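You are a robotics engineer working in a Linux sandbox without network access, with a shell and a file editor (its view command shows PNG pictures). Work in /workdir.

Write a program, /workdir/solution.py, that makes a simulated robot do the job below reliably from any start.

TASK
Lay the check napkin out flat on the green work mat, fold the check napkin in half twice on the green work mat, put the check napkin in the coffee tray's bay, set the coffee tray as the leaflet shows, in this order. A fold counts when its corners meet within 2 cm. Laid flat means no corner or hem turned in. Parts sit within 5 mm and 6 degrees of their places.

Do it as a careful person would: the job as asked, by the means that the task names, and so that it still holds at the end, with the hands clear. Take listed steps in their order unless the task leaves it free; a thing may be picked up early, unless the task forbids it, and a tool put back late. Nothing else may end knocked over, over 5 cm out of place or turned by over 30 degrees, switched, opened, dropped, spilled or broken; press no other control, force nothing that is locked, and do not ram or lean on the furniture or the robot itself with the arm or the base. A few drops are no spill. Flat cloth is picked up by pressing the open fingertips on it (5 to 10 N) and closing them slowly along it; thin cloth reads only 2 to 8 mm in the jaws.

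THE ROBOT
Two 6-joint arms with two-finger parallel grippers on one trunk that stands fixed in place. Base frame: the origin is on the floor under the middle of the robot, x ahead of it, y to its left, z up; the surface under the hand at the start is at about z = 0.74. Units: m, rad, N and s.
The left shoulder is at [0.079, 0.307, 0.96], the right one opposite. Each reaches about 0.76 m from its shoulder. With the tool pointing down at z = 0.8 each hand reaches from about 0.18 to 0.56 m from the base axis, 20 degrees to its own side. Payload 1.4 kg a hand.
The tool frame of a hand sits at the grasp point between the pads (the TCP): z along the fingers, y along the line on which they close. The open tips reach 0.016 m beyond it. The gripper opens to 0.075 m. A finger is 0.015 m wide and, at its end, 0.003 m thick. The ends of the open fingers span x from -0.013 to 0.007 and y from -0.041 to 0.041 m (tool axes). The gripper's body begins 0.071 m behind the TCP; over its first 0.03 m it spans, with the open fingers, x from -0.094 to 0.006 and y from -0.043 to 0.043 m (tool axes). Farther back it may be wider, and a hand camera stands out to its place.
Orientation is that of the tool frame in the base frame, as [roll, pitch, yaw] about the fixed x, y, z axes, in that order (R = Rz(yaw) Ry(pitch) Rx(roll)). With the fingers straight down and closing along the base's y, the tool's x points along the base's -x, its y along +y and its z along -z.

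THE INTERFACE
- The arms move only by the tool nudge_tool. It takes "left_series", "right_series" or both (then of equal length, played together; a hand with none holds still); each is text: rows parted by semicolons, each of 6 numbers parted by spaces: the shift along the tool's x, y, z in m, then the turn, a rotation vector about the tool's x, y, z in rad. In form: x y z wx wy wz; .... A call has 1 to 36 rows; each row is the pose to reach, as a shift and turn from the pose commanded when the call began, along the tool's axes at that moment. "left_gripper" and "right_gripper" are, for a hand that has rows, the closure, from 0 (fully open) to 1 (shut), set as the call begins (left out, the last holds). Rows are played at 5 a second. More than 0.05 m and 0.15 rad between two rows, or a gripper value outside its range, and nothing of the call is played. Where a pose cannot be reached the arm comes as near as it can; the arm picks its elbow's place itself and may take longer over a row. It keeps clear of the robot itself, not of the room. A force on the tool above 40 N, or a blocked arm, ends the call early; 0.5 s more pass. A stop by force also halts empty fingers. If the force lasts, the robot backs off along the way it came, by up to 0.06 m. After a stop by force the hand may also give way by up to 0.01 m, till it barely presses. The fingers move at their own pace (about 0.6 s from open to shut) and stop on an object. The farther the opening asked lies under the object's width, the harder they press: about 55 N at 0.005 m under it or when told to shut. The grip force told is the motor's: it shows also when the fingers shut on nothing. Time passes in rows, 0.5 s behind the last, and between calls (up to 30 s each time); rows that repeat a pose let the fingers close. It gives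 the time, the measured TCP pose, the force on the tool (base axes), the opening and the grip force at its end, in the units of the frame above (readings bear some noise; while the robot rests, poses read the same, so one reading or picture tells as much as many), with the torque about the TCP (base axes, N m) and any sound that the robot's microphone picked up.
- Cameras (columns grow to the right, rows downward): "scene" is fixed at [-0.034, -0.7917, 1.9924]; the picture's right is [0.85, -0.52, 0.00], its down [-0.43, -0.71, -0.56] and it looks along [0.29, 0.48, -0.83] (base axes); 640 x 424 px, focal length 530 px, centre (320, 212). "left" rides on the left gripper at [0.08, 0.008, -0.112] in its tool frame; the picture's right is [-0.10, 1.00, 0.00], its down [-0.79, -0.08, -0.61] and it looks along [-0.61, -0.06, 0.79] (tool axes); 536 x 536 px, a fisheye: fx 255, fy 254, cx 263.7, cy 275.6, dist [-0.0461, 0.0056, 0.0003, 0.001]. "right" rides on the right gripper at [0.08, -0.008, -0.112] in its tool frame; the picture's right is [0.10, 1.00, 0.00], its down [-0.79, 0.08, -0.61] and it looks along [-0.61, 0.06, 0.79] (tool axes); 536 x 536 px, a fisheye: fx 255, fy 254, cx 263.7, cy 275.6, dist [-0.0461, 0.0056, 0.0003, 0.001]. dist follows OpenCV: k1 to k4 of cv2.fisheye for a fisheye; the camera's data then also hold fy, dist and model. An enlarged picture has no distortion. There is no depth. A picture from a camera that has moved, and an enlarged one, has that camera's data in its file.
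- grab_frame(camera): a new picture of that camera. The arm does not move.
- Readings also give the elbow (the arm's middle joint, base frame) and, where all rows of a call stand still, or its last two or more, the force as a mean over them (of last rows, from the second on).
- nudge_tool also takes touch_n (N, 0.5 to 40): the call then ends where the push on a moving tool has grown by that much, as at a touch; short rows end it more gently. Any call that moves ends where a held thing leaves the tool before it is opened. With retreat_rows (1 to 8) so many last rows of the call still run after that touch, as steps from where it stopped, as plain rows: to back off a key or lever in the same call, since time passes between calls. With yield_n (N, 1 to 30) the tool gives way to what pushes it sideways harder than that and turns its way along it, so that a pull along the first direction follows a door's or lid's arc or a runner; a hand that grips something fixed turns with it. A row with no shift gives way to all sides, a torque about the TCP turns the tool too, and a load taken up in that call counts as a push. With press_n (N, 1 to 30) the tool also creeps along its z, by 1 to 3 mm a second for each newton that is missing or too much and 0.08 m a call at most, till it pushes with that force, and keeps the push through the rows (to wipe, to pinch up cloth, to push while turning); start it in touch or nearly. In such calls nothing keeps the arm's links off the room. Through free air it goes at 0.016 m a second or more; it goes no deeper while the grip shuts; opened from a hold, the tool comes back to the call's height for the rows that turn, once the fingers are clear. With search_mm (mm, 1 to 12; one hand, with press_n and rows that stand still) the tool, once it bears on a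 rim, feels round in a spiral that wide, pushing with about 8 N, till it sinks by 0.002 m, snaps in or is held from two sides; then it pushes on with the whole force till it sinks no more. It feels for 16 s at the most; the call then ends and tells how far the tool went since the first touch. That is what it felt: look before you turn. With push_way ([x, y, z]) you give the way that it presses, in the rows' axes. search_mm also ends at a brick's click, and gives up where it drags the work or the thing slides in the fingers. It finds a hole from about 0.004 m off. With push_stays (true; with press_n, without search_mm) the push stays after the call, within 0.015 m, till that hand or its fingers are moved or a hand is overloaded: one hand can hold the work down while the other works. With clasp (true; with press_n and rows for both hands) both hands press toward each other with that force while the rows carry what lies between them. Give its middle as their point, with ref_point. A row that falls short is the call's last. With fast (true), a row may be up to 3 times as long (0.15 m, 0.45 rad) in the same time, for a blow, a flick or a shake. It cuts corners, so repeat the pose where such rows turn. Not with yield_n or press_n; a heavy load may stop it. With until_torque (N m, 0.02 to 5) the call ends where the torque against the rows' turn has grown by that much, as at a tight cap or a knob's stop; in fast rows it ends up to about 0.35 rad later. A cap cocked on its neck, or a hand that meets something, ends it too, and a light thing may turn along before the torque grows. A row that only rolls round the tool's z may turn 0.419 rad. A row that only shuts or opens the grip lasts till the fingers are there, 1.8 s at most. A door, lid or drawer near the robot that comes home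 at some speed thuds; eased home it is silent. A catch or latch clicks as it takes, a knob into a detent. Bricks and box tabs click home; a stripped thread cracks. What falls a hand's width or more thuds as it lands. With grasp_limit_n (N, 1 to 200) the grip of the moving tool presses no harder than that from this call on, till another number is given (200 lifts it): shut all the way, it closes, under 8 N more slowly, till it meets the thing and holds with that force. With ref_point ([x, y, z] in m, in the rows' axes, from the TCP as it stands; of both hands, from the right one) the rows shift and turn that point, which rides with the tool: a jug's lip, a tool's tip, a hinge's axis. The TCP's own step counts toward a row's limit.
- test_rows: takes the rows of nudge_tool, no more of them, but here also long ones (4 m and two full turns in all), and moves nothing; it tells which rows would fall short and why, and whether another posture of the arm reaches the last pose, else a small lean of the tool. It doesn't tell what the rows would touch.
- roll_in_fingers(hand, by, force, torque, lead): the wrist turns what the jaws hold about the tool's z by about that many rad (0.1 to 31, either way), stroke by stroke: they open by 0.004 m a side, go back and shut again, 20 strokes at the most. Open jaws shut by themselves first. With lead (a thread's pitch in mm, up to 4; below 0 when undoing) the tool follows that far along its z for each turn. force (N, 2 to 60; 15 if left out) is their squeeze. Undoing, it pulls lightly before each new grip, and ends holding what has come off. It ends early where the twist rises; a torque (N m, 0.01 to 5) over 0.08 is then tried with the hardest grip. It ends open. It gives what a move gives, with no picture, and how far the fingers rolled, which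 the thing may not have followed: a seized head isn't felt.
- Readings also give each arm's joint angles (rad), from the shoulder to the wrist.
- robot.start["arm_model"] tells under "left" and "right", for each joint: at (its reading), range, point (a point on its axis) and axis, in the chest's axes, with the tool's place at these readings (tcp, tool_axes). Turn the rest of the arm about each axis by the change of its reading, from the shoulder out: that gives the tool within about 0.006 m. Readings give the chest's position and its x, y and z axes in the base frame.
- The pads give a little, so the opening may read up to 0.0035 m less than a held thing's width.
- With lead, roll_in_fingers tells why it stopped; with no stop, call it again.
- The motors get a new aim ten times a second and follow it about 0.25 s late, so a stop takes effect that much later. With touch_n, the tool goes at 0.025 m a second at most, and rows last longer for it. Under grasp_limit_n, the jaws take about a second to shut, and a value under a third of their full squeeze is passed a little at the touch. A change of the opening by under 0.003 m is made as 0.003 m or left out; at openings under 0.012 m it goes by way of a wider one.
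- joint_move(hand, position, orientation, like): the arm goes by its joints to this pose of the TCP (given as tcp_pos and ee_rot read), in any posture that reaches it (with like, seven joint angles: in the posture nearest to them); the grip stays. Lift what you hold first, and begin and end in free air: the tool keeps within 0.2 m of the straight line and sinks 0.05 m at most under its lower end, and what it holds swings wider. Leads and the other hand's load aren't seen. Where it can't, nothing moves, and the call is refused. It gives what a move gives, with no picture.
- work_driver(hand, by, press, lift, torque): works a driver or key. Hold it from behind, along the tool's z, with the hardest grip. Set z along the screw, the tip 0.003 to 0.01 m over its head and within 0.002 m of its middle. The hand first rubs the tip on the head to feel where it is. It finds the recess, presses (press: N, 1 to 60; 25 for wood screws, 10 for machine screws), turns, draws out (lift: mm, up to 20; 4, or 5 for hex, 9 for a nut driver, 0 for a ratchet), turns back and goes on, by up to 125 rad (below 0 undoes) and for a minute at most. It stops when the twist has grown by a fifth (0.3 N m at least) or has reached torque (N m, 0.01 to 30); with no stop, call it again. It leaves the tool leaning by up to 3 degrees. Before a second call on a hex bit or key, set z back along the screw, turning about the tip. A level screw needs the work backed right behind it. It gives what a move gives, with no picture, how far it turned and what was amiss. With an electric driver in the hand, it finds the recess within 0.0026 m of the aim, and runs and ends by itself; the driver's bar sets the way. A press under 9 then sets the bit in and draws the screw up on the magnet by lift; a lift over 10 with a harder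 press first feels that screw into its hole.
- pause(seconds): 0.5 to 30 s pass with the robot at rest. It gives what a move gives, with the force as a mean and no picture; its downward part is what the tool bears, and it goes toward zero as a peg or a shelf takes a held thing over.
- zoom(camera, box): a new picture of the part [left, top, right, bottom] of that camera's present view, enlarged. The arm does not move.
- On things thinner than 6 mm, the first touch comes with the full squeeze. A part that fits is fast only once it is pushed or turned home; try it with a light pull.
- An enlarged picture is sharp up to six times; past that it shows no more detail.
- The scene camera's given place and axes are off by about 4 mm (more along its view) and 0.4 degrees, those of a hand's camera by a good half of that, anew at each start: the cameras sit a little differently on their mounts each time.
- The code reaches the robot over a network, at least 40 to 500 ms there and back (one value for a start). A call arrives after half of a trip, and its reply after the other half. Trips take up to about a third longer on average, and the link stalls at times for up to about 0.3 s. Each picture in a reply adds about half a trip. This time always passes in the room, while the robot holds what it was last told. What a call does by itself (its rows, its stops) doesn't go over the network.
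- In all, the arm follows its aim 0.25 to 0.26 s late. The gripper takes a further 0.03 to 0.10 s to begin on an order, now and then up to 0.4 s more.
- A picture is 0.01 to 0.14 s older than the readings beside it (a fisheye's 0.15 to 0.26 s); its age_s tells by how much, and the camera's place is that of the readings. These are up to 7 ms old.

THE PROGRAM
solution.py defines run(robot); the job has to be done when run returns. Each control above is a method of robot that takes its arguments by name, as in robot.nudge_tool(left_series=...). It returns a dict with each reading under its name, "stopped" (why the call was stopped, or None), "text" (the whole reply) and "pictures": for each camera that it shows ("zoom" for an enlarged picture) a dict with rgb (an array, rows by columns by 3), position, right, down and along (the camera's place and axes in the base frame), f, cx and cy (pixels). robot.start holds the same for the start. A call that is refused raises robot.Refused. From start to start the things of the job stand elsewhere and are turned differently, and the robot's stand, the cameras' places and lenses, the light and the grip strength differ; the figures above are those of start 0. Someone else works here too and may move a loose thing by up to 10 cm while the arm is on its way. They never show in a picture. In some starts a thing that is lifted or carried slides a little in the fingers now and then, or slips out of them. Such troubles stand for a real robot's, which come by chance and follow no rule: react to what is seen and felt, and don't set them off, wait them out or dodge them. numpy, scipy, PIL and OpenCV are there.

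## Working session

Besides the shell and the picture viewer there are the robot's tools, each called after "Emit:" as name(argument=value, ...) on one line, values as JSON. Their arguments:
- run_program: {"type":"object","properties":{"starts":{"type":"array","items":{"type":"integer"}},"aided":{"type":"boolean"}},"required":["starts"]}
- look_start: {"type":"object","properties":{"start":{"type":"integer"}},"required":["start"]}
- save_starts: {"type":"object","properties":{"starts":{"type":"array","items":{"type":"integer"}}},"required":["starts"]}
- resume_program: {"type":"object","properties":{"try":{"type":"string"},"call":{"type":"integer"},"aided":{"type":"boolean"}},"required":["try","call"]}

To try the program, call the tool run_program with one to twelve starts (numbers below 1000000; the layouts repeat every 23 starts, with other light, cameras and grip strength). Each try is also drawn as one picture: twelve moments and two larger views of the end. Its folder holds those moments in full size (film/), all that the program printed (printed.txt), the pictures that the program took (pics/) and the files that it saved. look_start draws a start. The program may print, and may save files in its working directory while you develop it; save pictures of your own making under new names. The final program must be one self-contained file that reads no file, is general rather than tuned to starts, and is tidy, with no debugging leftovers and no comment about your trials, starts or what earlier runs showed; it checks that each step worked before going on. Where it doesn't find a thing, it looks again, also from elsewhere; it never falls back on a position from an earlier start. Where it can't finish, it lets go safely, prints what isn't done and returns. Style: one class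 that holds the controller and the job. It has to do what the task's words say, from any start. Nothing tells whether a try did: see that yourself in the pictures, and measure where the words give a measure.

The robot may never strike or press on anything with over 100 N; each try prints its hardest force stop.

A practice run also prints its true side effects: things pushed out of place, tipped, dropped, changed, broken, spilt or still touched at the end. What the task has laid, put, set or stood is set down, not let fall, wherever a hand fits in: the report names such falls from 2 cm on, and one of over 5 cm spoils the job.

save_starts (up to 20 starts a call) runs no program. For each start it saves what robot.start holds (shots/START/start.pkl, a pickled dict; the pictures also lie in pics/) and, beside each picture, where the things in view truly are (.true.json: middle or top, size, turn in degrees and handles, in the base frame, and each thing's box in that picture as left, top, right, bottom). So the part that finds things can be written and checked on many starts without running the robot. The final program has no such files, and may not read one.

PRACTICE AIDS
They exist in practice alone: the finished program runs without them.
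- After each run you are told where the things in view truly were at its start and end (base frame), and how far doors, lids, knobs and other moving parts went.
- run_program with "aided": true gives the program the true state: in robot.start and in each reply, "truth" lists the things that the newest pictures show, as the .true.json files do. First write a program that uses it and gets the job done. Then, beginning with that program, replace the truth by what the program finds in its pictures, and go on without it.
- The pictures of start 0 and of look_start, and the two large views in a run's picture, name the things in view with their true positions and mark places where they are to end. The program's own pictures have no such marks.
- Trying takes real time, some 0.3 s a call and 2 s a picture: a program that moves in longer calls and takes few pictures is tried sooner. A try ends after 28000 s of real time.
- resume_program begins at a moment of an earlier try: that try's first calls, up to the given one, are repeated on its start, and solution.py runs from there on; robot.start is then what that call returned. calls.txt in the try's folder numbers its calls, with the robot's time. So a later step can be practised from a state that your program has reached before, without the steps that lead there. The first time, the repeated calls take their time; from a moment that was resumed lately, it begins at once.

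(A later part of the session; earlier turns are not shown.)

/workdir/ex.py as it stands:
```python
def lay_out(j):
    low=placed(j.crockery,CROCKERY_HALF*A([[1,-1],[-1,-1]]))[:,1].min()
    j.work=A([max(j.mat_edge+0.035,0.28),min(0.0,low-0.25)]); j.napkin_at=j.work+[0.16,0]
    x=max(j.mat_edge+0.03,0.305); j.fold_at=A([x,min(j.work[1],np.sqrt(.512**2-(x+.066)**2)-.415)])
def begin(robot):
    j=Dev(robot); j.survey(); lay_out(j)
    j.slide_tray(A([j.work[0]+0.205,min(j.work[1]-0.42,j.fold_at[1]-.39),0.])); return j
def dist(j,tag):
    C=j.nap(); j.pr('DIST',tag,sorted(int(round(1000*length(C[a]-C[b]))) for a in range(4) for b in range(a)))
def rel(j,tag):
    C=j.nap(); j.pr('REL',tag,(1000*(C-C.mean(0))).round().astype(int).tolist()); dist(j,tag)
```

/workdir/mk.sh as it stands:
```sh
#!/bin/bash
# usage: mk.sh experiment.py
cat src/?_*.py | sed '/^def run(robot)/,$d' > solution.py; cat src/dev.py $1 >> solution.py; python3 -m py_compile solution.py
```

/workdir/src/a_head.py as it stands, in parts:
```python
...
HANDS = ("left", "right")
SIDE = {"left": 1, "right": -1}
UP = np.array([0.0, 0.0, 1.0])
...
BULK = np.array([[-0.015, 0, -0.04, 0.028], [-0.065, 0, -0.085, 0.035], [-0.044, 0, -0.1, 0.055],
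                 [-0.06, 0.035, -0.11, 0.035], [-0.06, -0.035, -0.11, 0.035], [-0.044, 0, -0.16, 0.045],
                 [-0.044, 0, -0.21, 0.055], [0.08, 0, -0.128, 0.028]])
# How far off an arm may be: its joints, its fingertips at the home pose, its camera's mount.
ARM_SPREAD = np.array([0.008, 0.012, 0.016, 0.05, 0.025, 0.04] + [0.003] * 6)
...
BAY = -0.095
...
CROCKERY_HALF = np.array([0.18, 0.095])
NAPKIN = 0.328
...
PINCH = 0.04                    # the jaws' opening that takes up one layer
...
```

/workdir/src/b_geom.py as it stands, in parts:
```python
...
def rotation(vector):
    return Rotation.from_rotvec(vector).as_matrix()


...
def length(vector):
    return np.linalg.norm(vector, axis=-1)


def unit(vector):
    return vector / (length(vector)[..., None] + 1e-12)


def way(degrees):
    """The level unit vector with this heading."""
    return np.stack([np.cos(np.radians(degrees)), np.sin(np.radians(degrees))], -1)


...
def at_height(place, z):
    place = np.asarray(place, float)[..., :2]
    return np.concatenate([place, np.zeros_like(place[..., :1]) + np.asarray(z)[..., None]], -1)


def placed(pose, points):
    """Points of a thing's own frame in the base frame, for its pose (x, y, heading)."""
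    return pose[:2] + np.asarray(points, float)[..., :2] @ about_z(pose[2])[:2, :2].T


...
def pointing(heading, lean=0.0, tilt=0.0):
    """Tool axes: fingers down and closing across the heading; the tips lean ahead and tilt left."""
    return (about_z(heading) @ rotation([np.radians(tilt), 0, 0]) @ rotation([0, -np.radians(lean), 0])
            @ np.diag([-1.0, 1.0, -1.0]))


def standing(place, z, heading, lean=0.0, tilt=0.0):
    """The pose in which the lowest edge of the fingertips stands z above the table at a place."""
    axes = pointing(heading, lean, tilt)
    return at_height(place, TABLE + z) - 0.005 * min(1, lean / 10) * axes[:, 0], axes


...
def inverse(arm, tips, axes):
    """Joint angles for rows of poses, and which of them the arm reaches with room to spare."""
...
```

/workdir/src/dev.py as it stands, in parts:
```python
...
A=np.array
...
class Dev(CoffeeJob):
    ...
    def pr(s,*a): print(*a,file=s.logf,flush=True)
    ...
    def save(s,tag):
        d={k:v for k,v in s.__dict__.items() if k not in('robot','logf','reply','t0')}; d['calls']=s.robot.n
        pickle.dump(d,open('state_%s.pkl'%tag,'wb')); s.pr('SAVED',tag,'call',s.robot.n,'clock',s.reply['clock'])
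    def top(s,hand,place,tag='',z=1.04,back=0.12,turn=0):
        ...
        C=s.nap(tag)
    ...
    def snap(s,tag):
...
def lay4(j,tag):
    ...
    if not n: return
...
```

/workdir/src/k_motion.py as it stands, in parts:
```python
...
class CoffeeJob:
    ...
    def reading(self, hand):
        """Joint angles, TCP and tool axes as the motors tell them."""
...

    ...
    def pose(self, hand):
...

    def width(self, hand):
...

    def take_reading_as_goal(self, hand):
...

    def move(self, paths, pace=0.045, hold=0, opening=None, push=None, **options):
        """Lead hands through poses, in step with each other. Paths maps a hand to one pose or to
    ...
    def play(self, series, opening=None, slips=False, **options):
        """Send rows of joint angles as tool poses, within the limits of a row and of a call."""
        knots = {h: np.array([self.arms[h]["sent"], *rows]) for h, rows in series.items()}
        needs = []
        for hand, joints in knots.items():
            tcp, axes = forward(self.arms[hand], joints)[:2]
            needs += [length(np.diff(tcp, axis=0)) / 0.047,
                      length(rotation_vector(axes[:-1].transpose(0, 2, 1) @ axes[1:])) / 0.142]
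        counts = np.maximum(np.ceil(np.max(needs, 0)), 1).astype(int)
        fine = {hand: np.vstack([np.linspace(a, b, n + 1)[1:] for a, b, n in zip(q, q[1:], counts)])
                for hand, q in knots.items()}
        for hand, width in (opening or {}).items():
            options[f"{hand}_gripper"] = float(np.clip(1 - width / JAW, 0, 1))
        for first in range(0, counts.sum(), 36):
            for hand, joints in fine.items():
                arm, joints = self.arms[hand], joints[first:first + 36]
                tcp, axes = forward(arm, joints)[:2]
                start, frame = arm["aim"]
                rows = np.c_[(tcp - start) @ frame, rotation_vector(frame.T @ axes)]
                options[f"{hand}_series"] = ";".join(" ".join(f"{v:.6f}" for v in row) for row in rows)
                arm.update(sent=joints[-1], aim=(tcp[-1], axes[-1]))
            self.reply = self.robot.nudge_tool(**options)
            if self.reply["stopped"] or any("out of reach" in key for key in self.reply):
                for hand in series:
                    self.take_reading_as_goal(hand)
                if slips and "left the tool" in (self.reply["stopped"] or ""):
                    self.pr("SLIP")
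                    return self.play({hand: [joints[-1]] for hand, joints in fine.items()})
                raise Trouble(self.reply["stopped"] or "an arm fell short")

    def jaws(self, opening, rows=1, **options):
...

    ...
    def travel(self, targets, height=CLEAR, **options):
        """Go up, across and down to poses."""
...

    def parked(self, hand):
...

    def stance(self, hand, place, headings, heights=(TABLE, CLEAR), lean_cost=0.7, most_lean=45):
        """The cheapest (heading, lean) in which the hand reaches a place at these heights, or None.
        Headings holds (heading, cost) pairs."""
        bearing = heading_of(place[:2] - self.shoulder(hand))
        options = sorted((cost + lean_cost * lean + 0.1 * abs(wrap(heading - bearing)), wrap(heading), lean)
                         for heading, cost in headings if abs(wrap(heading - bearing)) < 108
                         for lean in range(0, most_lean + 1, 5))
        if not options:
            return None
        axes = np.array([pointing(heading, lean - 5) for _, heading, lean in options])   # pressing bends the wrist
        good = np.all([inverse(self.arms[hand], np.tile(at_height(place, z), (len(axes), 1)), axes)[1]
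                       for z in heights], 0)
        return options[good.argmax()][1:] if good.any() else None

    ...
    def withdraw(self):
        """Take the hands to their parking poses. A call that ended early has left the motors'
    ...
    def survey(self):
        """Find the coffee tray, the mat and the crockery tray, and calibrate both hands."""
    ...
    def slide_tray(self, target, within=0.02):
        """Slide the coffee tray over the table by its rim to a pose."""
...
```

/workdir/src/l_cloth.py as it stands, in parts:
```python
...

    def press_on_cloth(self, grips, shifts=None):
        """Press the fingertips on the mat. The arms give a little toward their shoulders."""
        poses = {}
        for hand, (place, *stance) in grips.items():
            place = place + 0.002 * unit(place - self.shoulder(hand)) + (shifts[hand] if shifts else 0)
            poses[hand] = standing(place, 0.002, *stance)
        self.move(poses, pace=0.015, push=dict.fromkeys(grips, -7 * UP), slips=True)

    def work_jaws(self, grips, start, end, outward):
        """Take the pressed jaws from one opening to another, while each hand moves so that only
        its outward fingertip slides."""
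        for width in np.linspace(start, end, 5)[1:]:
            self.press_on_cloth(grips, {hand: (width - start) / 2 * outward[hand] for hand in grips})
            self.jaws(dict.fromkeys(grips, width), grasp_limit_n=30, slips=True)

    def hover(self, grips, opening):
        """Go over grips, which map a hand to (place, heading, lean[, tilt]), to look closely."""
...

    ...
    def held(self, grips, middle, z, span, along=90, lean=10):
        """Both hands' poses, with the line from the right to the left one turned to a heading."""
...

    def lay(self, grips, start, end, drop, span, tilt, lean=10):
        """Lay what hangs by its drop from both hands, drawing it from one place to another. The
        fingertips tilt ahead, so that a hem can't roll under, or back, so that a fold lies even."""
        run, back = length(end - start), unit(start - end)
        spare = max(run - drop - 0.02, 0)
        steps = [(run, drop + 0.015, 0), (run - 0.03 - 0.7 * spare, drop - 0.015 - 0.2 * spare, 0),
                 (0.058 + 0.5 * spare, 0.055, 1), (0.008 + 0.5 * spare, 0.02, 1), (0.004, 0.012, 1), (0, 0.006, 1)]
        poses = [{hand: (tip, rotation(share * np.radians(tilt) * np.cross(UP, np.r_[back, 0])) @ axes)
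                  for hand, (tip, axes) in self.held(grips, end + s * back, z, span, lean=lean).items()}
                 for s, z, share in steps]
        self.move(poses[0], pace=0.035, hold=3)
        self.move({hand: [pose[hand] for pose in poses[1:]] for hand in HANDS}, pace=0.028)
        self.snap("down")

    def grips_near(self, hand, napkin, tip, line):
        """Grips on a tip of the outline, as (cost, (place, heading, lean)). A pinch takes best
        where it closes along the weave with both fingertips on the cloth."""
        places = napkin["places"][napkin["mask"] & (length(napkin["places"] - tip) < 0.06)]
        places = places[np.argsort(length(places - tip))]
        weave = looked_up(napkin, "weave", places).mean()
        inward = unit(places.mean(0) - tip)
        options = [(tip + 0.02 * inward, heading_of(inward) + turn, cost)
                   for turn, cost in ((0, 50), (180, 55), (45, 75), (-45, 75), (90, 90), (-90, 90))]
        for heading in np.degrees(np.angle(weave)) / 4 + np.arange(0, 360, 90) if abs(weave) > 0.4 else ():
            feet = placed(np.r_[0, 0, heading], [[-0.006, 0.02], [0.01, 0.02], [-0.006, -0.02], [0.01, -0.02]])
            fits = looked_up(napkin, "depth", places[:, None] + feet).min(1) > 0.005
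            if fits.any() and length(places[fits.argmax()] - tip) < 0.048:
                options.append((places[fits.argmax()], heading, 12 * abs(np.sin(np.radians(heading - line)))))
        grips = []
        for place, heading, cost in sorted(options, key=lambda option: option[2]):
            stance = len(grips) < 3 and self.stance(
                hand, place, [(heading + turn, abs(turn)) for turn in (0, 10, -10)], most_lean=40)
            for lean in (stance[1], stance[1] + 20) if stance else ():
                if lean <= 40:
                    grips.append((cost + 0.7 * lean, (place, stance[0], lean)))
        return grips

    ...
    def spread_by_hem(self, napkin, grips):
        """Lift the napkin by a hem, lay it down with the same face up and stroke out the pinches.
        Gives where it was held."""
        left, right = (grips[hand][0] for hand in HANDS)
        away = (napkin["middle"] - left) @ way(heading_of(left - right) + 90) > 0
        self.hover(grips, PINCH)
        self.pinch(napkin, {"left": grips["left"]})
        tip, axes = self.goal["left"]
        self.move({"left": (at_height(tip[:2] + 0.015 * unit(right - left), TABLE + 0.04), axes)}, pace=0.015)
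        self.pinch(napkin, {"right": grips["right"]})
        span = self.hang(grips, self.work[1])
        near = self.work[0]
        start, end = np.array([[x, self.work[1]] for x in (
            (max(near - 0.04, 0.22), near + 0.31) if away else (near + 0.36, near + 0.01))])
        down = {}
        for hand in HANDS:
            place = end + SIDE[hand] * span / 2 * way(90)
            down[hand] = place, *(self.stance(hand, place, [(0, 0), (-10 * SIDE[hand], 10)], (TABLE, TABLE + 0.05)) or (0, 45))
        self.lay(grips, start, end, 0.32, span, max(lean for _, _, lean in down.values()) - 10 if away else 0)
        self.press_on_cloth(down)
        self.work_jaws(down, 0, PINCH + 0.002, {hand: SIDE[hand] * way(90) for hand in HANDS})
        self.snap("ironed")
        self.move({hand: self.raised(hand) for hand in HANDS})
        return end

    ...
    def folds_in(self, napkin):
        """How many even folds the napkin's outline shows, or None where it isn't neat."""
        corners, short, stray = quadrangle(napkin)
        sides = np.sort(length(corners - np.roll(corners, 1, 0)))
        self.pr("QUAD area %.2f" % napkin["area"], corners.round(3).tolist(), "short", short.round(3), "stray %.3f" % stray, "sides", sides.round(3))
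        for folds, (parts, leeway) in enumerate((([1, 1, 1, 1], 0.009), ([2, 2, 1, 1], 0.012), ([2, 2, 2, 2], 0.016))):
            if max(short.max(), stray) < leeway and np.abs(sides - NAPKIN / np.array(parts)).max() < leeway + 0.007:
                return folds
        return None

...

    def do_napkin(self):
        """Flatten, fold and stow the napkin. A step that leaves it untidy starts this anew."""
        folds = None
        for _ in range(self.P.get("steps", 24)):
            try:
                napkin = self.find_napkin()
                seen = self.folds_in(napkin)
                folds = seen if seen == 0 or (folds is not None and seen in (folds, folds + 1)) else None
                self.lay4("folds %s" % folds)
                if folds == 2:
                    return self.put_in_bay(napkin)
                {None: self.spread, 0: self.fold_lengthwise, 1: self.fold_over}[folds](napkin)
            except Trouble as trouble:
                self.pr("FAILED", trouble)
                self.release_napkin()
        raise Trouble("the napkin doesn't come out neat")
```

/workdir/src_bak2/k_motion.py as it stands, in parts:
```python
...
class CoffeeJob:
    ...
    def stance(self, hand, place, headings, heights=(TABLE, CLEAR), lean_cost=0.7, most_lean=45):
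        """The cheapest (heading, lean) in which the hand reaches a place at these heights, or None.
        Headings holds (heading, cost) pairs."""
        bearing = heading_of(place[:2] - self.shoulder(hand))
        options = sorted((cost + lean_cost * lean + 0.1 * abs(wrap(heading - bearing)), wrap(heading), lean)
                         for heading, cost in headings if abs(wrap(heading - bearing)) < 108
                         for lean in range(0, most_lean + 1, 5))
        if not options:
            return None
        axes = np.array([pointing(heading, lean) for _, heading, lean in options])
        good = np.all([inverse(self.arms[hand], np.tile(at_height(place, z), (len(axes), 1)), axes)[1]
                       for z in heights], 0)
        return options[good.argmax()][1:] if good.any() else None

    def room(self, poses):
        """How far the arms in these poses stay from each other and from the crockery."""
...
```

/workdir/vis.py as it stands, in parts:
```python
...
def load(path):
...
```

```bash
cd /workdir && cat > e.py <<'EOF'
def run(robot):
    j=Dev(robot); old=pickle.load(open('/workdir/runs/076_start6/state_v16.pkl','rb'))
    for h in HANDS: j.arms[h]['error']=old['arms'][h]['error']; j.take_reading_as_goal(h)
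    j.travel({h:j.parked(h) for h in HANDS})
    for x in (.297,.31):
      down={'left':(A([x,-.019]),0,0),'right':(A([x,-.245]),0,0)}
      j.hover(down,0)
      j.move({h:standing(p,.02,*s) for h,(p,*s) in down.items()})
      try:
        j.press_on_cloth(down); j.pr('Q',j.arms['left']['sent'],j.arms['left']['joints'],j.reading('left')[0],j.arms['left']['aim'][0])
        j.pr(robot.test_rows(left_series='0 0 0 0 0 0')['text'])
        j.work_jaws(down, 0, PINCH + 0.002, {hand: SIDE[hand] * way(90) for hand in HANDS})
      except Trouble: j.pr(j.reply['text'])
      j.withdraw()
EOF
cat ex.py e.py > e10.py; ./mk.sh e10.py
```

```text
(no output)
```

Emit:
run_program(starts=[6], aided=true)

```text
start 6: the program ran to its end; ended at 43 s after 27 calls; force stops 0; side effects: none; picture: runs/080_start6/film.png
truly, at the start (base frame, m): check napkin middle [0.481, -0.065, 0.763], its own corners [[0.52, 0.063, 0.743], [0.489, -0.054, 0.74], [0.372, -0.16, 0.741], [0.527, -0.074, 0.751]], 20% lying open; green work mat top [0.52, -0.05, 0.74], turned 0.0 degrees; coffee tray's bay top [0.478, -0.372, 0.746], turned -104.0 degrees; coffee tray middle [0.57, -0.395, 0.75], turned -104.0 degrees; blue coffee beaker middle [0.364, 0.262, 0.771], turned -82.0 degrees; blue coffee beaker middle [0.459, 0.189, 0.771], turned -82.0 degrees; cream pourer middle [0.543, 0.2, 0.778], turned -82.0 degrees; small tumbler middle [0.532, 0.285, 0.782], turned -82.0 degrees; small tumbler middle [0.628, 0.212, 0.782], turned -82.0 degrees; yellow sugar pot middle [0.448, 0.273, 0.77], turned -82.0 degrees; sugar pot lid middle [0.375, 0.178, 0.759], turned -82.0 degrees; crockery tray middle [0.496, 0.237, 0.746], turned -82.0 degrees
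truly, at the end (base frame, m): check napkin middle [0.481, -0.065, 0.763], its own corners [[0.52, 0.063, 0.743], [0.489, -0.054, 0.74], [0.372, -0.16, 0.741], [0.527, -0.074, 0.751]], 20% lying open; green work mat top [0.52, -0.05, 0.74], turned 0.0 degrees; coffee tray's bay top [0.478, -0.372, 0.746], turned -104.0 degrees; coffee tray middle [0.57, -0.395, 0.75], turned -104.0 degrees; blue coffee beaker middle [0.364, 0.262, 0.771], turned -82.0 degrees; blue coffee beaker middle [0.459, 0.189, 0.771], turned -82.0 degrees; cream pourer middle [0.543, 0.2, 0.778], turned -82.0 degrees; small tumbler middle [0.532, 0.285, 0.782], turned -82.0 degrees; small tumbler middle [0.628, 0.212, 0.782], turned -82.0 degrees; yellow sugar pot middle [0.448, 0.273, 0.77], turned -82.0 degrees; sugar pot lid middle [0.375, 0.178, 0.759], turned -82.0 degrees; crockery tray middle [0.496, 0.237, 0.746], turned -82.0 degrees
```

```bash
cd /workdir && grep -v " r \[" runs/080*/log.txt | cut -c1-250 | head -60
```

```text
  run<<module> c1 t 1.8 2 l [0.255 0.437 0.969] err [-2. -1. -1.] F [1.5, 1.3, 1.4] w 0.0751 0.0
  hover<run c2 t 5.7 6 l [ 0.295 -0.02   0.825] err [-2. -1.  0.] F [0.0, -0.9, 0.2] w 0.0 39.0
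  run<<module> c3 t 6.7 8 l [ 0.295 -0.019  0.76 ] err [-2. -0.  0.] F [-0.2, -0.9, 1.7] w 0.0 38.4
  press_on_cloth<run c4 t 8.1 10 l [ 0.296 -0.019  0.739] err [-3.  1. -3.] F [0.8, 0.3, 7.7] w 0.0 38.3
Q [0.8705 0.8398 1.6472 0.637  1.5664 0.9011] [0.8665 0.7947 1.6216 0.6648 1.5478 0.8941] [0.873 0.796 1.63  0.661 1.553 0.902] [ 0.2844 -0.021   0.7379]
every row is in reach
  press_on_cloth<work_jaws c5 t 9.0 11 l [ 0.297 -0.018  0.74 ] err [-1. -3. -2.] F [0.8, -2.5, 6.9] w 0.0 38.3
  jaws<work_jaws c6 t 10.5 13 l [ 0.297 -0.022  0.741] err [-1. -7. -1.] F [0.7, -0.1, 0.2] w 0.01 0.1
  press_on_cloth<work_jaws c7 t 11.3 14 l [ 0.297 -0.021  0.741] err [ -1. -11.  -1.] F [0.5, -3.1, 4.7] w 0.0097 0.0
TROUBLE an arm fell short [('left hand out of reach, approached as far as the arm can', "row 1 (row 1: the arm can't take that pose from this posture; short by 0.0 m and 0.052 rad)")]
  jaws<work_jaws c8 t 12.7 16 l [ 0.297 -0.025  0.742] err [0. 0. 0.] F [0.1, -0.4, 0.5] w 0.0211 0.0
clock: 12.7
left_tcp_pos: [0.2909, -0.0347, 0.7613]
left_ee_rot: [-3.028, 0.023, -3.114]
left_contact_force: [0.1, -0.4, 0.5]
left_mean force: [0.12, -0.58, 1.07]
left_moment: [0.02, 0.05, -0.03]
left_grip_width: 0.0211
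left_grip_force: 0.0
left_joint angles: [0.86, 0.77, 0.0, 1.67, 0.599, 1.517, 0.89]
left_elbow: [0.193, 0.1448, 1.1489]
left hand out of reach, approached as far as the arm can: row 1 (row 1: the arm can't take that pose from this posture; short by 0.0 m and 0.052 rad)
right_tcp_pos: [0.2979, -0.239, 0.7555]
right_ee_rot: [3.093, 0.019, 3.084]
right_contact_force: [0.0, 4.6, 6.7]
right_mean force: [0.13, 4.47, 6.61]
right_moment: [-0.09, -0.03, 0.03]
right_grip_width: 0.0203
right_grip_force: 0.0
right_joint angles: [0.178, 0.435, 0.0, 2.314, 0.363, 1.527, 0.236]
right_elbow: [0.189, -0.2769, 1.199]
left joints allow a turn about the tool's z of: [2.967, -1.047]
right joints allow a turn about the tool's z of: [1.92, -2.443]
chest position: [-0.0002, 0.0003, 0.9601]
chest axes: [[1.0, 0.0, 0.0001], [0.0, 1.0, -0.0001], [-0.0001, 0.0001, 1.0]]
  attempt<withdraw c9 t 16.4 19 l [0.258 0.455 0.964] err [ 2. 17. -6.] F [-0.3, -0.4, -0.4] w 0.0211 0.1
  attempt<withdraw c11 t 20.2 24 l [0.259 0.456 0.965] err [ 2. 18. -5.] F [-1.0, -1.0, -1.0] w 0.0211 0.1
SYNC left clock: 21.1 left_tcp_pos: [0.2562, 0.4511, 0.9892] left_ee_rot: [-3.138, 0.23, -2.773] left_contact_force: [0.3, 1.3, 1.0] left_moment: [-0.02, -0.02, [1.9616 5.3556 0.0189]
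SYNC right clock: 21.9 left_tcp_pos: [0.2563, 0.4501, 0.989] left_ee_rot: [-3.135, 0.23, -2.775] left_contact_force: [0.1, 0.1, -0.4] left_moment: [0.02, -0.01,  [-0.6641  0.0125  1.3356]
  hover<run c14 t 26.3 30 l [ 0.31  -0.02   0.826] err [-0. -1.  1.] F [-1.4, 1.0, 1.5] w 0.0 28.2
  run<<module> c15 t 27.3 32 l [ 0.309 -0.02   0.763] err [-1. -1.  3.] F [0.0, 0.0, 0.8] w 0.0 28.2
  press_on_cloth<run c16 t 28.8 34 l [ 0.309 -0.02   0.739] err [-2.  1. -3.] F [-0.2, 0.4, 7.5] w 0.0 28.3
Q [0.847  0.8678 1.5951 0.6615 1.5659 0.8776] [0.843  0.822  1.5693 0.6899 1.5478 0.8706] [0.846 0.826 1.574 0.688 1.552 0.874] [ 0.2975 -0.021   0.7372]
every row is in reach
  press_on_cloth<work_jaws c17 t 29.7 36 l [ 0.311 -0.018  0.74 ] err [-0. -3. -2.] F [1.1, -2.2, 6.4] w 0.0 28.1
  jaws<work_jaws c18 t 31.1 37 l [ 0.311 -0.022  0.741] err [-1. -6. -1.] F [0.3, -0.4, 1.7] w 0.01 0.0
  press_on_cloth<work_jaws c19 t 31.9 38 l [ 0.311 -0.021  0.74 ] err [  0. -10.  -2.] F [0.4, -3.2, 4.9] w 0.0097 0.0
TROUBLE an arm fell short [('left hand out of reach, approached as far as the arm can', "row 1 (row 1: the arm can't take that pose from this posture; short by 0.0 m and 0.052 rad)")]
  jaws<work_jaws c20 t 33.4 39 l [ 0.311 -0.025  0.741] err [0. 0. 0.] F [-0.4, -0.3, 0.8] w 0.0208 0.0
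clock: 33.4
left_tcp_pos: [0.305, -0.0348, 0.7609]
left_ee_rot: [-3.03, 0.028, -3.115]
left_contact_force: [-0.4, -0.3, 0.8]
left_mean force: [-0.06, -0.59, 1.11]
left_moment: [0.02, -0.01, 0.01]
left_grip_width: 0.0208
left_grip_force: 0.0
left_joint angles: [0.838, 0.798, 0.0, 1.618, 0.621, 1.52, 0.866]
left_elbow: [0.2001, 0.145, 1.144]
left hand out of reach, approached as far as the arm can: row 1 (row 1: the arm can't take that pose from this posture; short by 0.0 m and 0.052 rad)
```

```bash
cd /workdir && cat > e.py <<'EOF'
def run(robot):
    j=Dev(robot); old=pickle.load(open('/workdir/runs/076_start6/state_v16.pkl','rb'))
    for h in HANDS: j.arms[h]['error']=old['arms'][h]['error']; j.take_reading_as_goal(h)
    j.travel({h:j.parked(h) for h in HANDS})
    def q(tag,h): j.pr('Q',tag,h[0],'sent-read',(1000*(j.arms[h]['sent']-j.reading(h)[0])).round(),j.reply[h+'_contact_force'],j.reply[h+'_moment'],'w',j.width(h),'t',j.reply['clock'],[k for k in j.reply if 'reach' in k])
    for mode,h,y in (('still','left',-.019),('nolimit','left',-.019),('both','left',-.019),('still','right',.019),('still','left',.2),('together','left',-.019)):
      j.pr('MODE',mode,h,y)
      down={h:(A([.3,y]),0,0)}
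      j.hover(down,0)
      j.move({h:standing(p,.02,*s) for h,(p,*s) in down.items()})
      try:
        j.press_on_cloth(down); q('pressed',h)
        if mode=='still':
            j.jaws({h:0}); q('zero',h)
            for w in (.01,.02,.04): j.jaws({h:w},grasp_limit_n=30); q('open',h)
        if mode=='nolimit':
            for w in (.01,.02,.04): j.press_on_cloth(down,{h:w/2*way(90)}); q('shift',h); j.jaws({h:w},grasp_limit_n=200); q('open',h)
        if mode=='both':
            for w in (.01,.02,.04): j.press_on_cloth(down,{h:w/2*way(90)}); q('shift',h); j.jaws({h:w},rows=3); q('open',h)
        if mode=='together':
            for w in (.01,.02,.03,.04): j.move({h:standing(down[h][0]+w/2*way(90),.002,0,0)},push={h:-7*UP},opening={h:w}); q('both',h)
      except Trouble: q('FAIL',h)
      j.withdraw()
EOF
cat ex.py e.py > e10.py; ./mk.sh e10.py
```

```text
(no output)
```

Emit:
run_program(starts=[6])

```text
start 6: the program ran to its end; ended at 116 s after 75 calls; force stops 0; side effects: none; picture: runs/081_start6/film.png
truly, at the start (base frame, m): check napkin middle [0.481, -0.065, 0.763], its own corners [[0.52, 0.063, 0.743], [0.489, -0.054, 0.74], [0.372, -0.16, 0.741], [0.527, -0.074, 0.751]], 20% lying open; green work mat top [0.52, -0.05, 0.74], turned 0.0 degrees; coffee tray's bay top [0.478, -0.372, 0.746], turned -104.0 degrees; coffee tray middle [0.57, -0.395, 0.75], turned -104.0 degrees; blue coffee beaker middle [0.364, 0.262, 0.771], turned -82.0 degrees; blue coffee beaker middle [0.459, 0.189, 0.771], turned -82.0 degrees; cream pourer middle [0.543, 0.2, 0.778], turned -82.0 degrees; small tumbler middle [0.532, 0.285, 0.782], turned -82.0 degrees; small tumbler middle [0.628, 0.212, 0.782], turned -82.0 degrees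; yellow sugar pot middle [0.448, 0.273, 0.77], turned -82.0 degrees; sugar pot lid middle [0.375, 0.178, 0.759], turned -82.0 degrees; crockery tray middle [0.496, 0.237, 0.746], turned -82.0 degrees
truly, at the end (base frame, m): check napkin middle [0.481, -0.065, 0.763], its own corners [[0.52, 0.063, 0.743], [0.489, -0.054, 0.74], [0.372, -0.16, 0.741], [0.527, -0.074, 0.751]], 20% lying open; green work mat top [0.52, -0.05, 0.74], turned 0.0 degrees; coffee tray's bay top [0.478, -0.372, 0.746], turned -104.0 degrees; coffee tray middle [0.57, -0.395, 0.75], turned -104.0 degrees; blue coffee beaker middle [0.366, 0.279, 0.771], turned -89.0 degrees; blue coffee beaker middle [0.459, 0.189, 0.771], turned -82.0 degrees; cream pourer middle [0.543, 0.2, 0.778], turned -82.0 degrees; small tumbler middle [0.532, 0.285, 0.782], turned -82.0 degrees; small tumbler middle [0.628, 0.212, 0.782], turned -82.0 degrees; yellow sugar pot middle [0.448, 0.273, 0.77], turned -82.0 degrees; sugar pot lid middle [0.375, 0.178, 0.759], turned -82.0 degrees; crockery tray middle [0.496, 0.237, 0.746], turned -82.0 degrees
```

```bash
cd /workdir && grep "^Q\|^MODE\|^TROUBLE" runs/081*/log.txt | cut -c1-200 | head -60
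```

```text
MODE still left -0.019
Q pressed l sent-read [ -1.  48.   8. -19.  13.   2.] [-1.1, 0.5, 8.5] [0.04, 0.02, -0.05] w 0.0 t 8.1 []
Q zero l sent-read [ -1.  47.   8. -19.  13.   2.] [0.8, 0.8, 8.9] [0.06, 0.04, -0.03] w 0.0 t 8.9 []
Q open l sent-read [ -1.  50.  10. -23.  16.   4.] [0.3, 0.2, 1.4] [-0.01, -0.03, -0.01] w 0.01 t 10.4 []
Q open l sent-read [ -1.  50.  10. -28.  13.   6.] [-0.2, 0.4, 1.3] [0.01, -0.02, 0.02] w 0.02 t 11.2 []
Q open l sent-read [  1.  50.  12. -49.   0.   9.] [-0.2, 0.1, 1.2] [0.04, 0.02, -0.02] w 0.0397 t 12.2 []
MODE nolimit left -0.019
Q pressed l sent-read [  1.  40.  24. -28.   9.   2.] [1.5, -0.2, 9.5] [0.05, 0.05, -0.02] w 0.0 t 27.2 []
Q shift l sent-read [ -6.  26.  31. -23.  16. -10.] [0.6, -1.4, 8.2] [0.05, 0.04, -0.02] w 0.0 t 28.0 []
Q open l sent-read [ -6.  28.  31. -25.  18. -10.] [-0.6, 0.0, 0.8] [0.01, 0.01, 0.02] w 0.01 t 29.5 []
Q shift l sent-read [-11.  20.  22.  -0.  20. -15.] [0.0, -1.4, 5.9] [0.08, 0.06, 0.01] w 0.01 t 30.3 []
Q open l sent-read [-12.  21.  24.   8.  32. -17.] [-0.5, -0.3, 0.4] [0.0, 0.02, 0.01] w 0.02 t 31.7 []
Q shift l sent-read [-15.  15.  29.  24.  48. -24.] [1.4, -4.5, 3.6] [0.08, 0.05, 0.05] w 0.0197 t 32.6 []
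TROUBLE an arm fell short [('left hand out of reach, approached as far as the arm can', "row 1 (row 1: the arm can't take that pose from this posture; short by 0.0 m and 0.087 rad)")]
Q FAIL l sent-read [0. 0. 0. 0. 0. 0.] [1.2, -0.4, 0.5] [-0.05, 0.0, 0.0] w 0.04 t 34.0 ['left hand out of reach, approached as far as the arm can']
MODE both left -0.019
Q pressed l sent-read [  1.  45.  14. -21.  13.   2.] [-0.1, 1.5, 8.6] [0.01, -0.01, 0.0] w 0.0 t 47.8 []
Q shift l sent-read [ -6.  30.  23. -17.  21.  -8.] [0.0, -2.0, 5.6] [0.06, 0.07, 0.06] w 0.0 t 48.7 []
Q open l sent-read [ -6.  31.  23. -10.  34. -12.] [0.1, 0.3, 0.3] [-0.02, 0.0, 0.01] w 0.01 t 50.6 []
Q shift l sent-read [-12.  16.  27.   1.  35. -17.] [0.6, -3.0, 7.0] [0.11, 0.1, 0.07] w 0.0097 t 51.4 []
TROUBLE an arm fell short [('left hand out of reach, approached as far as the arm can', "row 1 (row 1: the arm can't take that pose from this posture; short by 0.0 m and 0.052 rad)")]
Q FAIL l sent-read [0. 0. 0. 0. 0. 0.] [0.2, 0.1, 0.0] [0.01, -0.03, 0.02] w 0.02 t 52.8 ['left hand out of reach, approached as far as the arm can']
MODE still right 0.019
Q pressed r sent-read [  3.  47.  13. -27.  12.   3.] [-0.2, 0.1, 9.0] [0.0, 0.03, 0.02] w 0.0 t 66.9 []
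Q zero r sent-read [  3.  47.  13. -27.  12.   3.] [0.4, 0.8, 9.5] [-0.06, 0.01, -0.02] w 0.0 t 67.7 []
Q open r sent-read [  5.  49.  13. -39.   3.   5.] [0.5, -1.1, 9.1] [-0.01, 0.01, -0.01] w 0.01 t 68.7 []
Q open r sent-read [  7.  49.  15. -54. -11.   7.] [-0.1, -2.5, 9.7] [0.07, 0.02, -0.02] w 0.0197 t 69.7 []
Q open r sent-read [ 14.  49.  15. -82. -25.  16.] [0.8, -3.5, 10.6] [0.12, -0.02, -0.03] w 0.0392 t 70.8 []
MODE still left 0.2
Q pressed l sent-read [ -1.  28.  10. -27.   0.  -1.] [0.3, 0.3, 7.6] [0.05, 0.03, -0.01] w 0.0 t 84.9 []
Q zero l sent-read [ -1.  28.  10. -28.   0.  -1.] [-0.1, 0.8, 7.5] [0.04, 0.06, 0.02] w 0.0 t 85.7 []
Q open l sent-read [  1.  28.  10. -34. -18.   2.] [0.6, 0.7, 8.5] [0.0, 0.03, 0.0] w 0.0097 t 86.8 []
Q open l sent-read [  6.  28.  10. -41. -32.   8.] [2.3, 1.8, 8.0] [-0.04, 0.06, 0.01] w 0.0194 t 87.8 []
Q open l sent-read [ 17.  32.   8. -53. -56.  23.] [1.3, 5.3, 8.2] [-0.02, 0.07, -0.02] w 0.0389 t 88.8 []
MODE together left -0.019
Q pressed l sent-read [ -1.  47.  10. -25.  13.   2.] [-1.0, 0.4, 9.0] [0.05, 0.04, -0.01] w 0.0 t 103.4 []
Q both l sent-read [ -4.  25.  19. -27.  13.  -6.] [1.0, -1.2, 7.3] [0.03, 0.07, 0.02] w 0.01 t 104.2 []
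Q both l sent-read [ -2.  14.  25. -34.  16.  -9.] [0.7, -0.6, 5.0] [0.0, 0.05, -0.02] w 0.02 t 105.0 []
Q both l sent-read [ -6.  19.  18. -24.  14.  -5.] [0.9, -1.3, 4.9] [-0.07, 0.02, 0.0] w 0.03 t 106.3 []
Q both l sent-read [ -3.  17.  18. -24.  18.  -6.] [1.1, -0.7, 5.5] [-0.05, 0.04, 0.0] w 0.04 t 107.7 []
```

```bash
cd /workdir
python3 - <<'EOF'
import re
p='src/l_cloth.py'; s=open(p).read()
def rep(a,b):
    global s
    assert s.count(a)==1,(a,s.count(a)); s=s.replace(a,b)
rep('''def press_on_cloth(self, grips, shifts=None):''','''def press_on_cloth(self, grips, shifts=None, opening=None):''')
rep('''self.move(poses, pace=0.015, push=dict.fromkeys(grips, -7 * UP), slips=True)''','''self.move(poses, pace=0.015, opening=opening, push=dict.fromkeys(grips, -7 * UP), slips=True)''')
rep('''            self.press_on_cloth(grips, {hand: (width - start) / 2 * outward[hand] for hand in grips})
            self.jaws(dict.fromkeys(grips, width), grasp_limit_n=30, slips=True)
''','''            shifts = {hand: (width - start) / 2 * outward[hand] for hand in grips}
            self.press_on_cloth(grips, shifts, dict.fromkeys(grips, width) if end > start else None)
            if end < start:
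                self.jaws(dict.fromkeys(grips, width), grasp_limit_n=30, slips=True)
''')
a=s.index("    def lay(self"); b=s.index("    def grips_near")
s=s[:a]+'''    def lay(self, grips, start, end, drop, span, tilt, stubs=False):
        """Lay what hangs by its drop from both hands, drawing it from one place to another. The
        fingertips tilt ahead, so that a hem can't roll under, or back, so that a fold lies even.
        Where stubs hang beside the grips, the hands swing inward as these land."""
        run, back = length(end - start), unit(start - end)
        spare = max(run - drop - 0.02, 0)
        steps = [(run, drop + 0.015, 0), (run - 0.03 - 0.7 * spare, drop - 0.015 - 0.2 * spare, 0),
                 (0.058 + 0.5 * spare, 0.055, 0)]
        if stubs:
            steps += [(0.03, 0.04, 0), (0.01, 0.031, 0), (0.008, 0.012, 0.03), (0.008, 0.004, 0.04), (0, 0.004, 0)]
        else:
            steps += [(0.008 + 0.5 * spare, 0.02, 0), (0.004, 0.012, 0), (0, 0.006, 0)]
        tilted = rotation(np.radians(tilt) * np.cross(UP, np.r_[back, 0]))
        poses = [{hand: (tip, tilted @ axes if z < 0.06 else axes)
                  for hand, (tip, axes) in self.held(grips, end + short * back, z, span - slack).items()}
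                 for short, z, slack in steps]
        self.move(poses[0], pace=0.035, hold=3)
        self.move({hand: [pose[hand] for pose in poses[1:]] for hand in HANDS}, pace=0.028)
        self.snap("down")

'''+s[b:]
rep("if away else 0)\n","if away else 0, stubs=True)\n")
rep("([1, 1, 1, 1], 0.009)","([1, 1, 1, 1], 0.01)")
rep("(max(near - 0.04, 0.22), near + 0.31)","(near - 0.05, near + 0.31)")
open(p,'w').write(s)

p='src/k_motion.py'; s=open(p).read()
rep('''            if self.reply["stopped"] or any("out of reach" in key for key in self.reply):''',
'''            if self.reply["stopped"] or (counts.sum() > 1 and any("out of reach" in key for key in self.reply)):''')
rep('''        axes = np.array([pointing(heading, lean - 5) for _, heading, lean in options])   # pressing bends the wrist
        good = np.all([inverse(self.arms[hand], np.tile(at_height(place, z), (len(axes), 1)), axes)[1]
                       for z in heights], 0)
''','''        axes = np.array([pointing(heading, lean) for _, heading, lean in options])
        good = (place[0] + axes[:, 0] @ BULK[:, :3].T - BULK[:, 3]).min(1) > TRUNK
        axes = axes @ rotation([0, -0.09, 0])       # pressing bends the wrist
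        for z in heights:
            good &= inverse(self.arms[hand], np.tile(at_height(place, z), (len(axes), 1)), axes)[1]
''')
open(p,'w').write(s)
p='src/a_head.py'; s=open(p).read()
rep('''# How far off an arm''','''TRUNK = 0.172                   # the hands keep ahead of this x
# How far off an arm''')
open(p,'w').write(s)
EOF
python3 - <<'EOF'
import sys; sys.path.insert(0,'/workdir')
exec(open('/workdir/src/a_head.py').read()+open('/workdir/src/b_geom.py').read())
print(np.abs(pointing(20,15)@rotation([0,-0.09,0])-pointing(20,15-5.157)).max(), np.abs(pointing(20,15)@rotation([0,0.09,0])-pointing(20,15-5.157)).max())
EOF
```

```text
0.1736385557336864 6.531934183429122e-06
```

```bash
cd /workdir && sed -i 's/axes @ rotation(\[0, -0.09, 0\])       #/axes @ rotation([0, 0.09, 0])        #/' src/k_motion.py && python3 - <<'EOF'
p='src/l_cloth.py'; s=open(p).read()
s=s.replace('''    def do_napkin(self):
''','''    def clear_the_mat(self):
        """Choose where to work, clear of the crockery, and slide the coffee tray to the right of it."""
        crockery = placed(self.crockery, CROCKERY_HALF * np.array([[1, -1], [-1, -1]]))[:, 1].min()
        self.work = np.array([max(self.mat_edge + 0.035, 0.295), min(0.0, crockery - 0.25)])
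        x = max(self.mat_edge + 0.03, 0.305)
        self.fold_at = np.array([x, min(self.work[1], np.sqrt(0.512 ** 2 - (x + 0.066) ** 2) - 0.415)])
        self.napkin_at = self.work + [NAPKIN / 2, 0]
        self.slide_tray(np.array([self.work[0] + 0.2, min(self.work[1] - 0.42, self.fold_at[1] - 0.39), 0]))

    def do_napkin(self):
''')
open(p,'w').write(s)
EOF
cat > ex.py <<'EOF'
def begin(robot):
    j=Dev(robot); j.survey(); j.clear_the_mat(); return j
def guarded(j,f):
    try: f()
    except Exception as e:
        import traceback; j.pr('END',traceback.format_exc()[-900:])
EOF
cat > e.py <<'EOF'
def run(robot):
    j=Dev(robot); j.P={'steps':9}
    def f():
        j.survey(); j.clear_the_mat()
        j.do_napkin(); j.top('right',placed(j.tray,[BAY,0]),'bay'); j.lay4('bay'); j.save('bay')
    guarded(j,f)
EOF
cat ex.py e.py > e10.py; ./mk.sh e10.py
```

```text
(no output)
```

Emit:
run_program(starts=[1,2,4,5,7], aided=true)

```text
start 1: the program ran to its end; ended at 317 s after 215 calls; force stops 0; side effects: none; picture: runs/082_start1/film.png
truly, at the start (base frame, m): check napkin middle [0.481, 0.035, 0.763], its own corners [[0.52, 0.163, 0.743], [0.489, 0.046, 0.74], [0.372, -0.06, 0.741], [0.527, 0.026, 0.751]], 20% lying open; green work mat top [0.52, 0.05, 0.74], turned 0.0 degrees; coffee tray's bay top [0.424, -0.297, 0.746], turned -101.0 degrees; coffee tray middle [0.517, -0.315, 0.75], turned -101.0 degrees; blue coffee beaker middle [0.371, 0.426, 0.771], turned -97.0 degrees; blue coffee beaker middle [0.444, 0.331, 0.771], turned -97.0 degrees; cream pourer middle [0.529, 0.32, 0.778], turned -97.0 degrees; small tumbler middle [0.54, 0.404, 0.782], turned -97.0 degrees; small tumbler middle [0.613, 0.309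, 0.782], turned -97.0 degrees; yellow sugar pot middle [0.456, 0.415, 0.77], turned -97.0 degrees; sugar pot lid middle [0.36, 0.342, 0.759], turned -97.0 degrees; crockery tray middle [0.492, 0.367, 0.746], turned -97.0 degrees
truly, at the end (base frame, m): check napkin middle [0.4, -0.435, 0.751], its own corners [[0.373, -0.514, 0.761], [0.318, -0.513, 0.753], [0.326, -0.516, 0.747], [0.328, -0.504, 0.747]], 24% lying open; green work mat top [0.52, 0.05, 0.74], turned 0.0 degrees; coffee tray's bay top [0.4, -0.446, 0.746], turned -89.0 degrees; coffee tray middle [0.495, -0.444, 0.75], turned -89.0 degrees; blue coffee beaker middle [0.371, 0.426, 0.771], turned -97.0 degrees; blue coffee beaker middle [0.444, 0.331, 0.771], turned -97.0 degrees; cream pourer middle [0.529, 0.32, 0.778], turned -97.0 degrees; small tumbler middle [0.54, 0.404, 0.782], turned -97.0 degrees; small tumbler middle [0.613, 0.309, 0.782], turned -97.0 degrees; yellow sugar pot middle [0.456, 0.415, 0.77], turned -97.0 degrees; sugar pot lid middle [0.36, 0.342, 0.759], turned -97.0 degrees; crockery tray middle [0.492, 0.367, 0.746], turned -97.0 degrees

start 2: the program ran to its end; ended at 460 s after 296 calls; force stops 0; side effects: none; picture: runs/082_start2/film.png
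truly, at the start (base frame, m): check napkin middle [0.481, -0.065, 0.763], its own corners [[0.52, 0.063, 0.743], [0.489, -0.054, 0.74], [0.372, -0.16, 0.741], [0.527, -0.074, 0.751]], 20% lying open; green work mat top [0.52, -0.05, 0.74], turned 0.0 degrees; coffee tray's bay top [0.444, -0.341, 0.746], turned -85.0 degrees; coffee tray middle [0.539, -0.333, 0.75], turned -85.0 degrees; blue coffee beaker middle [0.368, 0.288, 0.771], turned -85.0 degrees; blue coffee beaker middle [0.46, 0.21, 0.771], turned -85.0 degrees; cream pourer middle [0.545, 0.218, 0.778], turned -85.0 degrees; small tumbler middle [0.538, 0.302, 0.782], turned -85.0 degrees; small tumbler middle [0.629, 0.225, 0.782], turned -85.0 degrees; yellow sugar pot middle [0.453, 0.295, 0.77], turned -85.0 degrees; sugar pot lid middle [0.375, 0.203, 0.759], turned -85.0 degrees; crockery tray middle [0.499, 0.256, 0.746], turned -85.0 degrees
truly, at the end (base frame, m): check napkin middle [0.461, -0.1, 0.743], its own corners [[0.298, 0.065, 0.741], [0.598, 0.063, 0.741], [0.598, -0.252, 0.741], [0.31, -0.244, 0.741]], 92% lying open; green work mat top [0.52, -0.05, 0.74], turned 0.0 degrees; coffee tray's bay top [0.401, -0.518, 0.746], turned -89.0 degrees; coffee tray middle [0.496, -0.516, 0.75], turned -89.0 degrees; blue coffee beaker middle [0.368, 0.288, 0.771], turned -85.0 degrees; blue coffee beaker middle [0.46, 0.21, 0.771], turned -85.0 degrees; cream pourer middle [0.545, 0.218, 0.778], turned -85.0 degrees; small tumbler middle [0.538, 0.302, 0.782], turned -85.0 degrees; small tumbler middle [0.629, 0.225, 0.782], turned -85.0 degrees; yellow sugar pot middle [0.453, 0.295, 0.77], turned -85.0 degrees; sugar pot lid middle [0.375, 0.203, 0.759], turned -85.0 degrees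; crockery tray middle [0.499, 0.256, 0.746], turned -85.0 degrees

start 4: the program ran to its end; ended at 432 s after 261 calls; force stops 0; side effects: none; picture: runs/082_start4/film.png
truly, at the start (base frame, m): check napkin middle [0.478, 0.038, 0.763], its own corners [[0.519, 0.164, 0.743], [0.489, 0.046, 0.74], [0.37, -0.049, 0.741], [0.52, 0.039, 0.769]], 19% lying open; green work mat top [0.52, 0.05, 0.74], turned 0.0 degrees; coffee tray's bay top [0.461, -0.21, 0.746], turned -92.0 degrees; coffee tray middle [0.556, -0.213, 0.75], turned -92.0 degrees; blue coffee beaker middle [0.373, 0.469, 0.771], turned -93.0 degrees; blue coffee beaker middle [0.453, 0.38, 0.771], turned -93.0 degrees; cream pourer middle [0.538, 0.375, 0.778], turned -93.0 degrees; small tumbler middle [0.542, 0.46, 0.782], turned -93.0 degrees; small tumbler middle [0.623, 0.371, 0.782], turned -93.0 degrees; yellow sugar pot middle [0.457, 0.465, 0.77], turned -93.0 degrees; sugar pot lid middle [0.368, 0.384, 0.759], turned -93.0 degrees; crockery tray middle [0.498, 0.42, 0.746], turned -93.0 degrees
truly, at the end (base frame, m): check napkin middle [0.397, -0.439, 0.749], its own corners [[0.378, -0.521, 0.759], [0.366, -0.517, 0.76], [0.314, -0.518, 0.747], [0.321, -0.519, 0.747]], 25% lying open; green work mat top [0.52, 0.05, 0.74], turned 0.0 degrees; coffee tray's bay top [0.399, -0.445, 0.746], turned -90.0 degrees; coffee tray middle [0.494, -0.445, 0.75], turned -90.0 degrees; blue coffee beaker middle [0.373, 0.469, 0.771], turned -93.0 degrees; blue coffee beaker middle [0.453, 0.38, 0.771], turned -93.0 degrees; cream pourer middle [0.538, 0.375, 0.778], turned -93.0 degrees; small tumbler middle [0.542, 0.46, 0.782], turned -93.0 degrees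; small tumbler middle [0.623, 0.371, 0.782], turned -93.0 degrees; yellow sugar pot middle [0.457, 0.465, 0.77], turned -93.0 degrees; sugar pot lid middle [0.368, 0.384, 0.759], turned -93.0 degrees; crockery tray middle [0.498, 0.42, 0.746], turned -93.0 degrees

start 5: the program ran to its end; ended at 437 s after 281 calls; force stops 0; side effects: none; picture: runs/082_start5/film.png
truly, at the start (base frame, m): check napkin middle [0.431, 0.135, 0.763], its own corners [[0.47, 0.263, 0.743], [0.439, 0.146, 0.74], [0.322, 0.04, 0.741], [0.477, 0.126, 0.751]], 20% lying open; coffee tray's bay top [0.422, -0.134, 0.746], turned -80.0 degrees; coffee tray middle [0.515, -0.117, 0.75], turned -80.0 degrees; blue coffee beaker middle [0.289, 0.535, 0.771], turned -94.0 degrees; blue coffee beaker middle [0.368, 0.444, 0.771], turned -94.0 degrees; cream pourer middle [0.453, 0.438, 0.778], turned -94.0 degrees; small tumbler middle [0.459, 0.523, 0.782], turned -94.0 degrees; small tumbler middle [0.538, 0.432, 0.782], turned -94.0 degrees; yellow sugar pot middle [0.374, 0.529, 0.77], turned -94.0 degrees; sugar pot lid middle [0.283, 0.45, 0.759], turned -94.0 degrees; crockery tray middle [0.413, 0.483, 0.746], turned -94.0 degrees
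truly, at the end (base frame, m): check napkin middle [0.375, 0.0, 0.746], its own corners [[0.363, 0.214, 0.741], [0.514, -0.066, 0.761], [0.289, -0.18, 0.745], [0.48, 0.042, 0.75]], 47% lying open; green work mat top [0.47, 0.15, 0.74], turned 0.0 degrees; coffee tray's bay top [0.402, -0.447, 0.746], turned -88.0 degrees; coffee tray middle [0.497, -0.444, 0.75], turned -88.0 degrees; blue coffee beaker middle [0.289, 0.535, 0.771], turned -94.0 degrees; blue coffee beaker middle [0.368, 0.444, 0.771], turned -94.0 degrees; cream pourer middle [0.453, 0.438, 0.778], turned -94.0 degrees; small tumbler middle [0.459, 0.523, 0.782], turned -94.0 degrees; small tumbler middle [0.538, 0.432, 0.782], turned -94.0 degrees; yellow sugar pot middle [0.374, 0.529, 0.77], turned -94.0 degrees; sugar pot lid middle [0.283, 0.45, 0.759], turned -94.0 degrees; crockery tray middle [0.413, 0.483, 0.746], turned -94.0 degrees

start 7: the program ran to its end; ended at 488 s after 293 calls; force stops 0; side effects: none; picture: runs/082_start7/film.png
truly, at the start (base frame, m): check napkin middle [0.429, 0.136, 0.767], its own corners [[0.462, 0.262, 0.742], [0.439, 0.146, 0.74], [0.318, 0.054, 0.76], [0.474, 0.121, 0.755]], 20% lying open; coffee tray's bay top [0.46, -0.057, 0.746], turned -88.0 degrees; coffee tray middle [0.555, -0.053, 0.75], turned -88.0 degrees; blue coffee beaker middle [0.312, 0.468, 0.771], turned -92.0 degrees; blue coffee beaker middle [0.394, 0.38, 0.771], turned -92.0 degrees; cream pourer middle [0.479, 0.377, 0.778], turned -92.0 degrees; small tumbler middle [0.482, 0.462, 0.782], turned -92.0 degrees; small tumbler middle [0.564, 0.375, 0.782], turned -92.0 degrees; yellow sugar pot middle [0.397, 0.465, 0.77], turned -92.0 degrees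; sugar pot lid middle [0.309, 0.383, 0.759], turned -92.0 degrees; crockery tray middle [0.438, 0.421, 0.746], turned -92.0 degrees
truly, at the end (base frame, m): check napkin middle [0.463, 0.011, 0.745], its own corners [[0.346, 0.058, 0.744], [0.6, 0.159, 0.741], [0.584, -0.133, 0.741], [0.314, -0.081, 0.753]], 78% lying open; green work mat top [0.47, 0.15, 0.74], turned 0.0 degrees; coffee tray's bay top [0.4, -0.446, 0.746], turned -89.0 degrees; coffee tray middle [0.495, -0.445, 0.75], turned -89.0 degrees; blue coffee beaker middle [0.312, 0.468, 0.771], turned -92.0 degrees; blue coffee beaker middle [0.394, 0.38, 0.771], turned -92.0 degrees; cream pourer middle [0.479, 0.377, 0.778], turned -92.0 degrees; small tumbler middle [0.482, 0.462, 0.782], turned -92.0 degrees; small tumbler middle [0.564, 0.375, 0.782], turned -92.0 degrees; yellow sugar pot middle [0.397, 0.465, 0.77], turned -92.0 degrees; sugar pot lid middle [0.309, 0.383, 0.759], turned -92.0 degrees; crockery tray middle [0.438, 0.421, 0.746], turned -92.0 degrees
```

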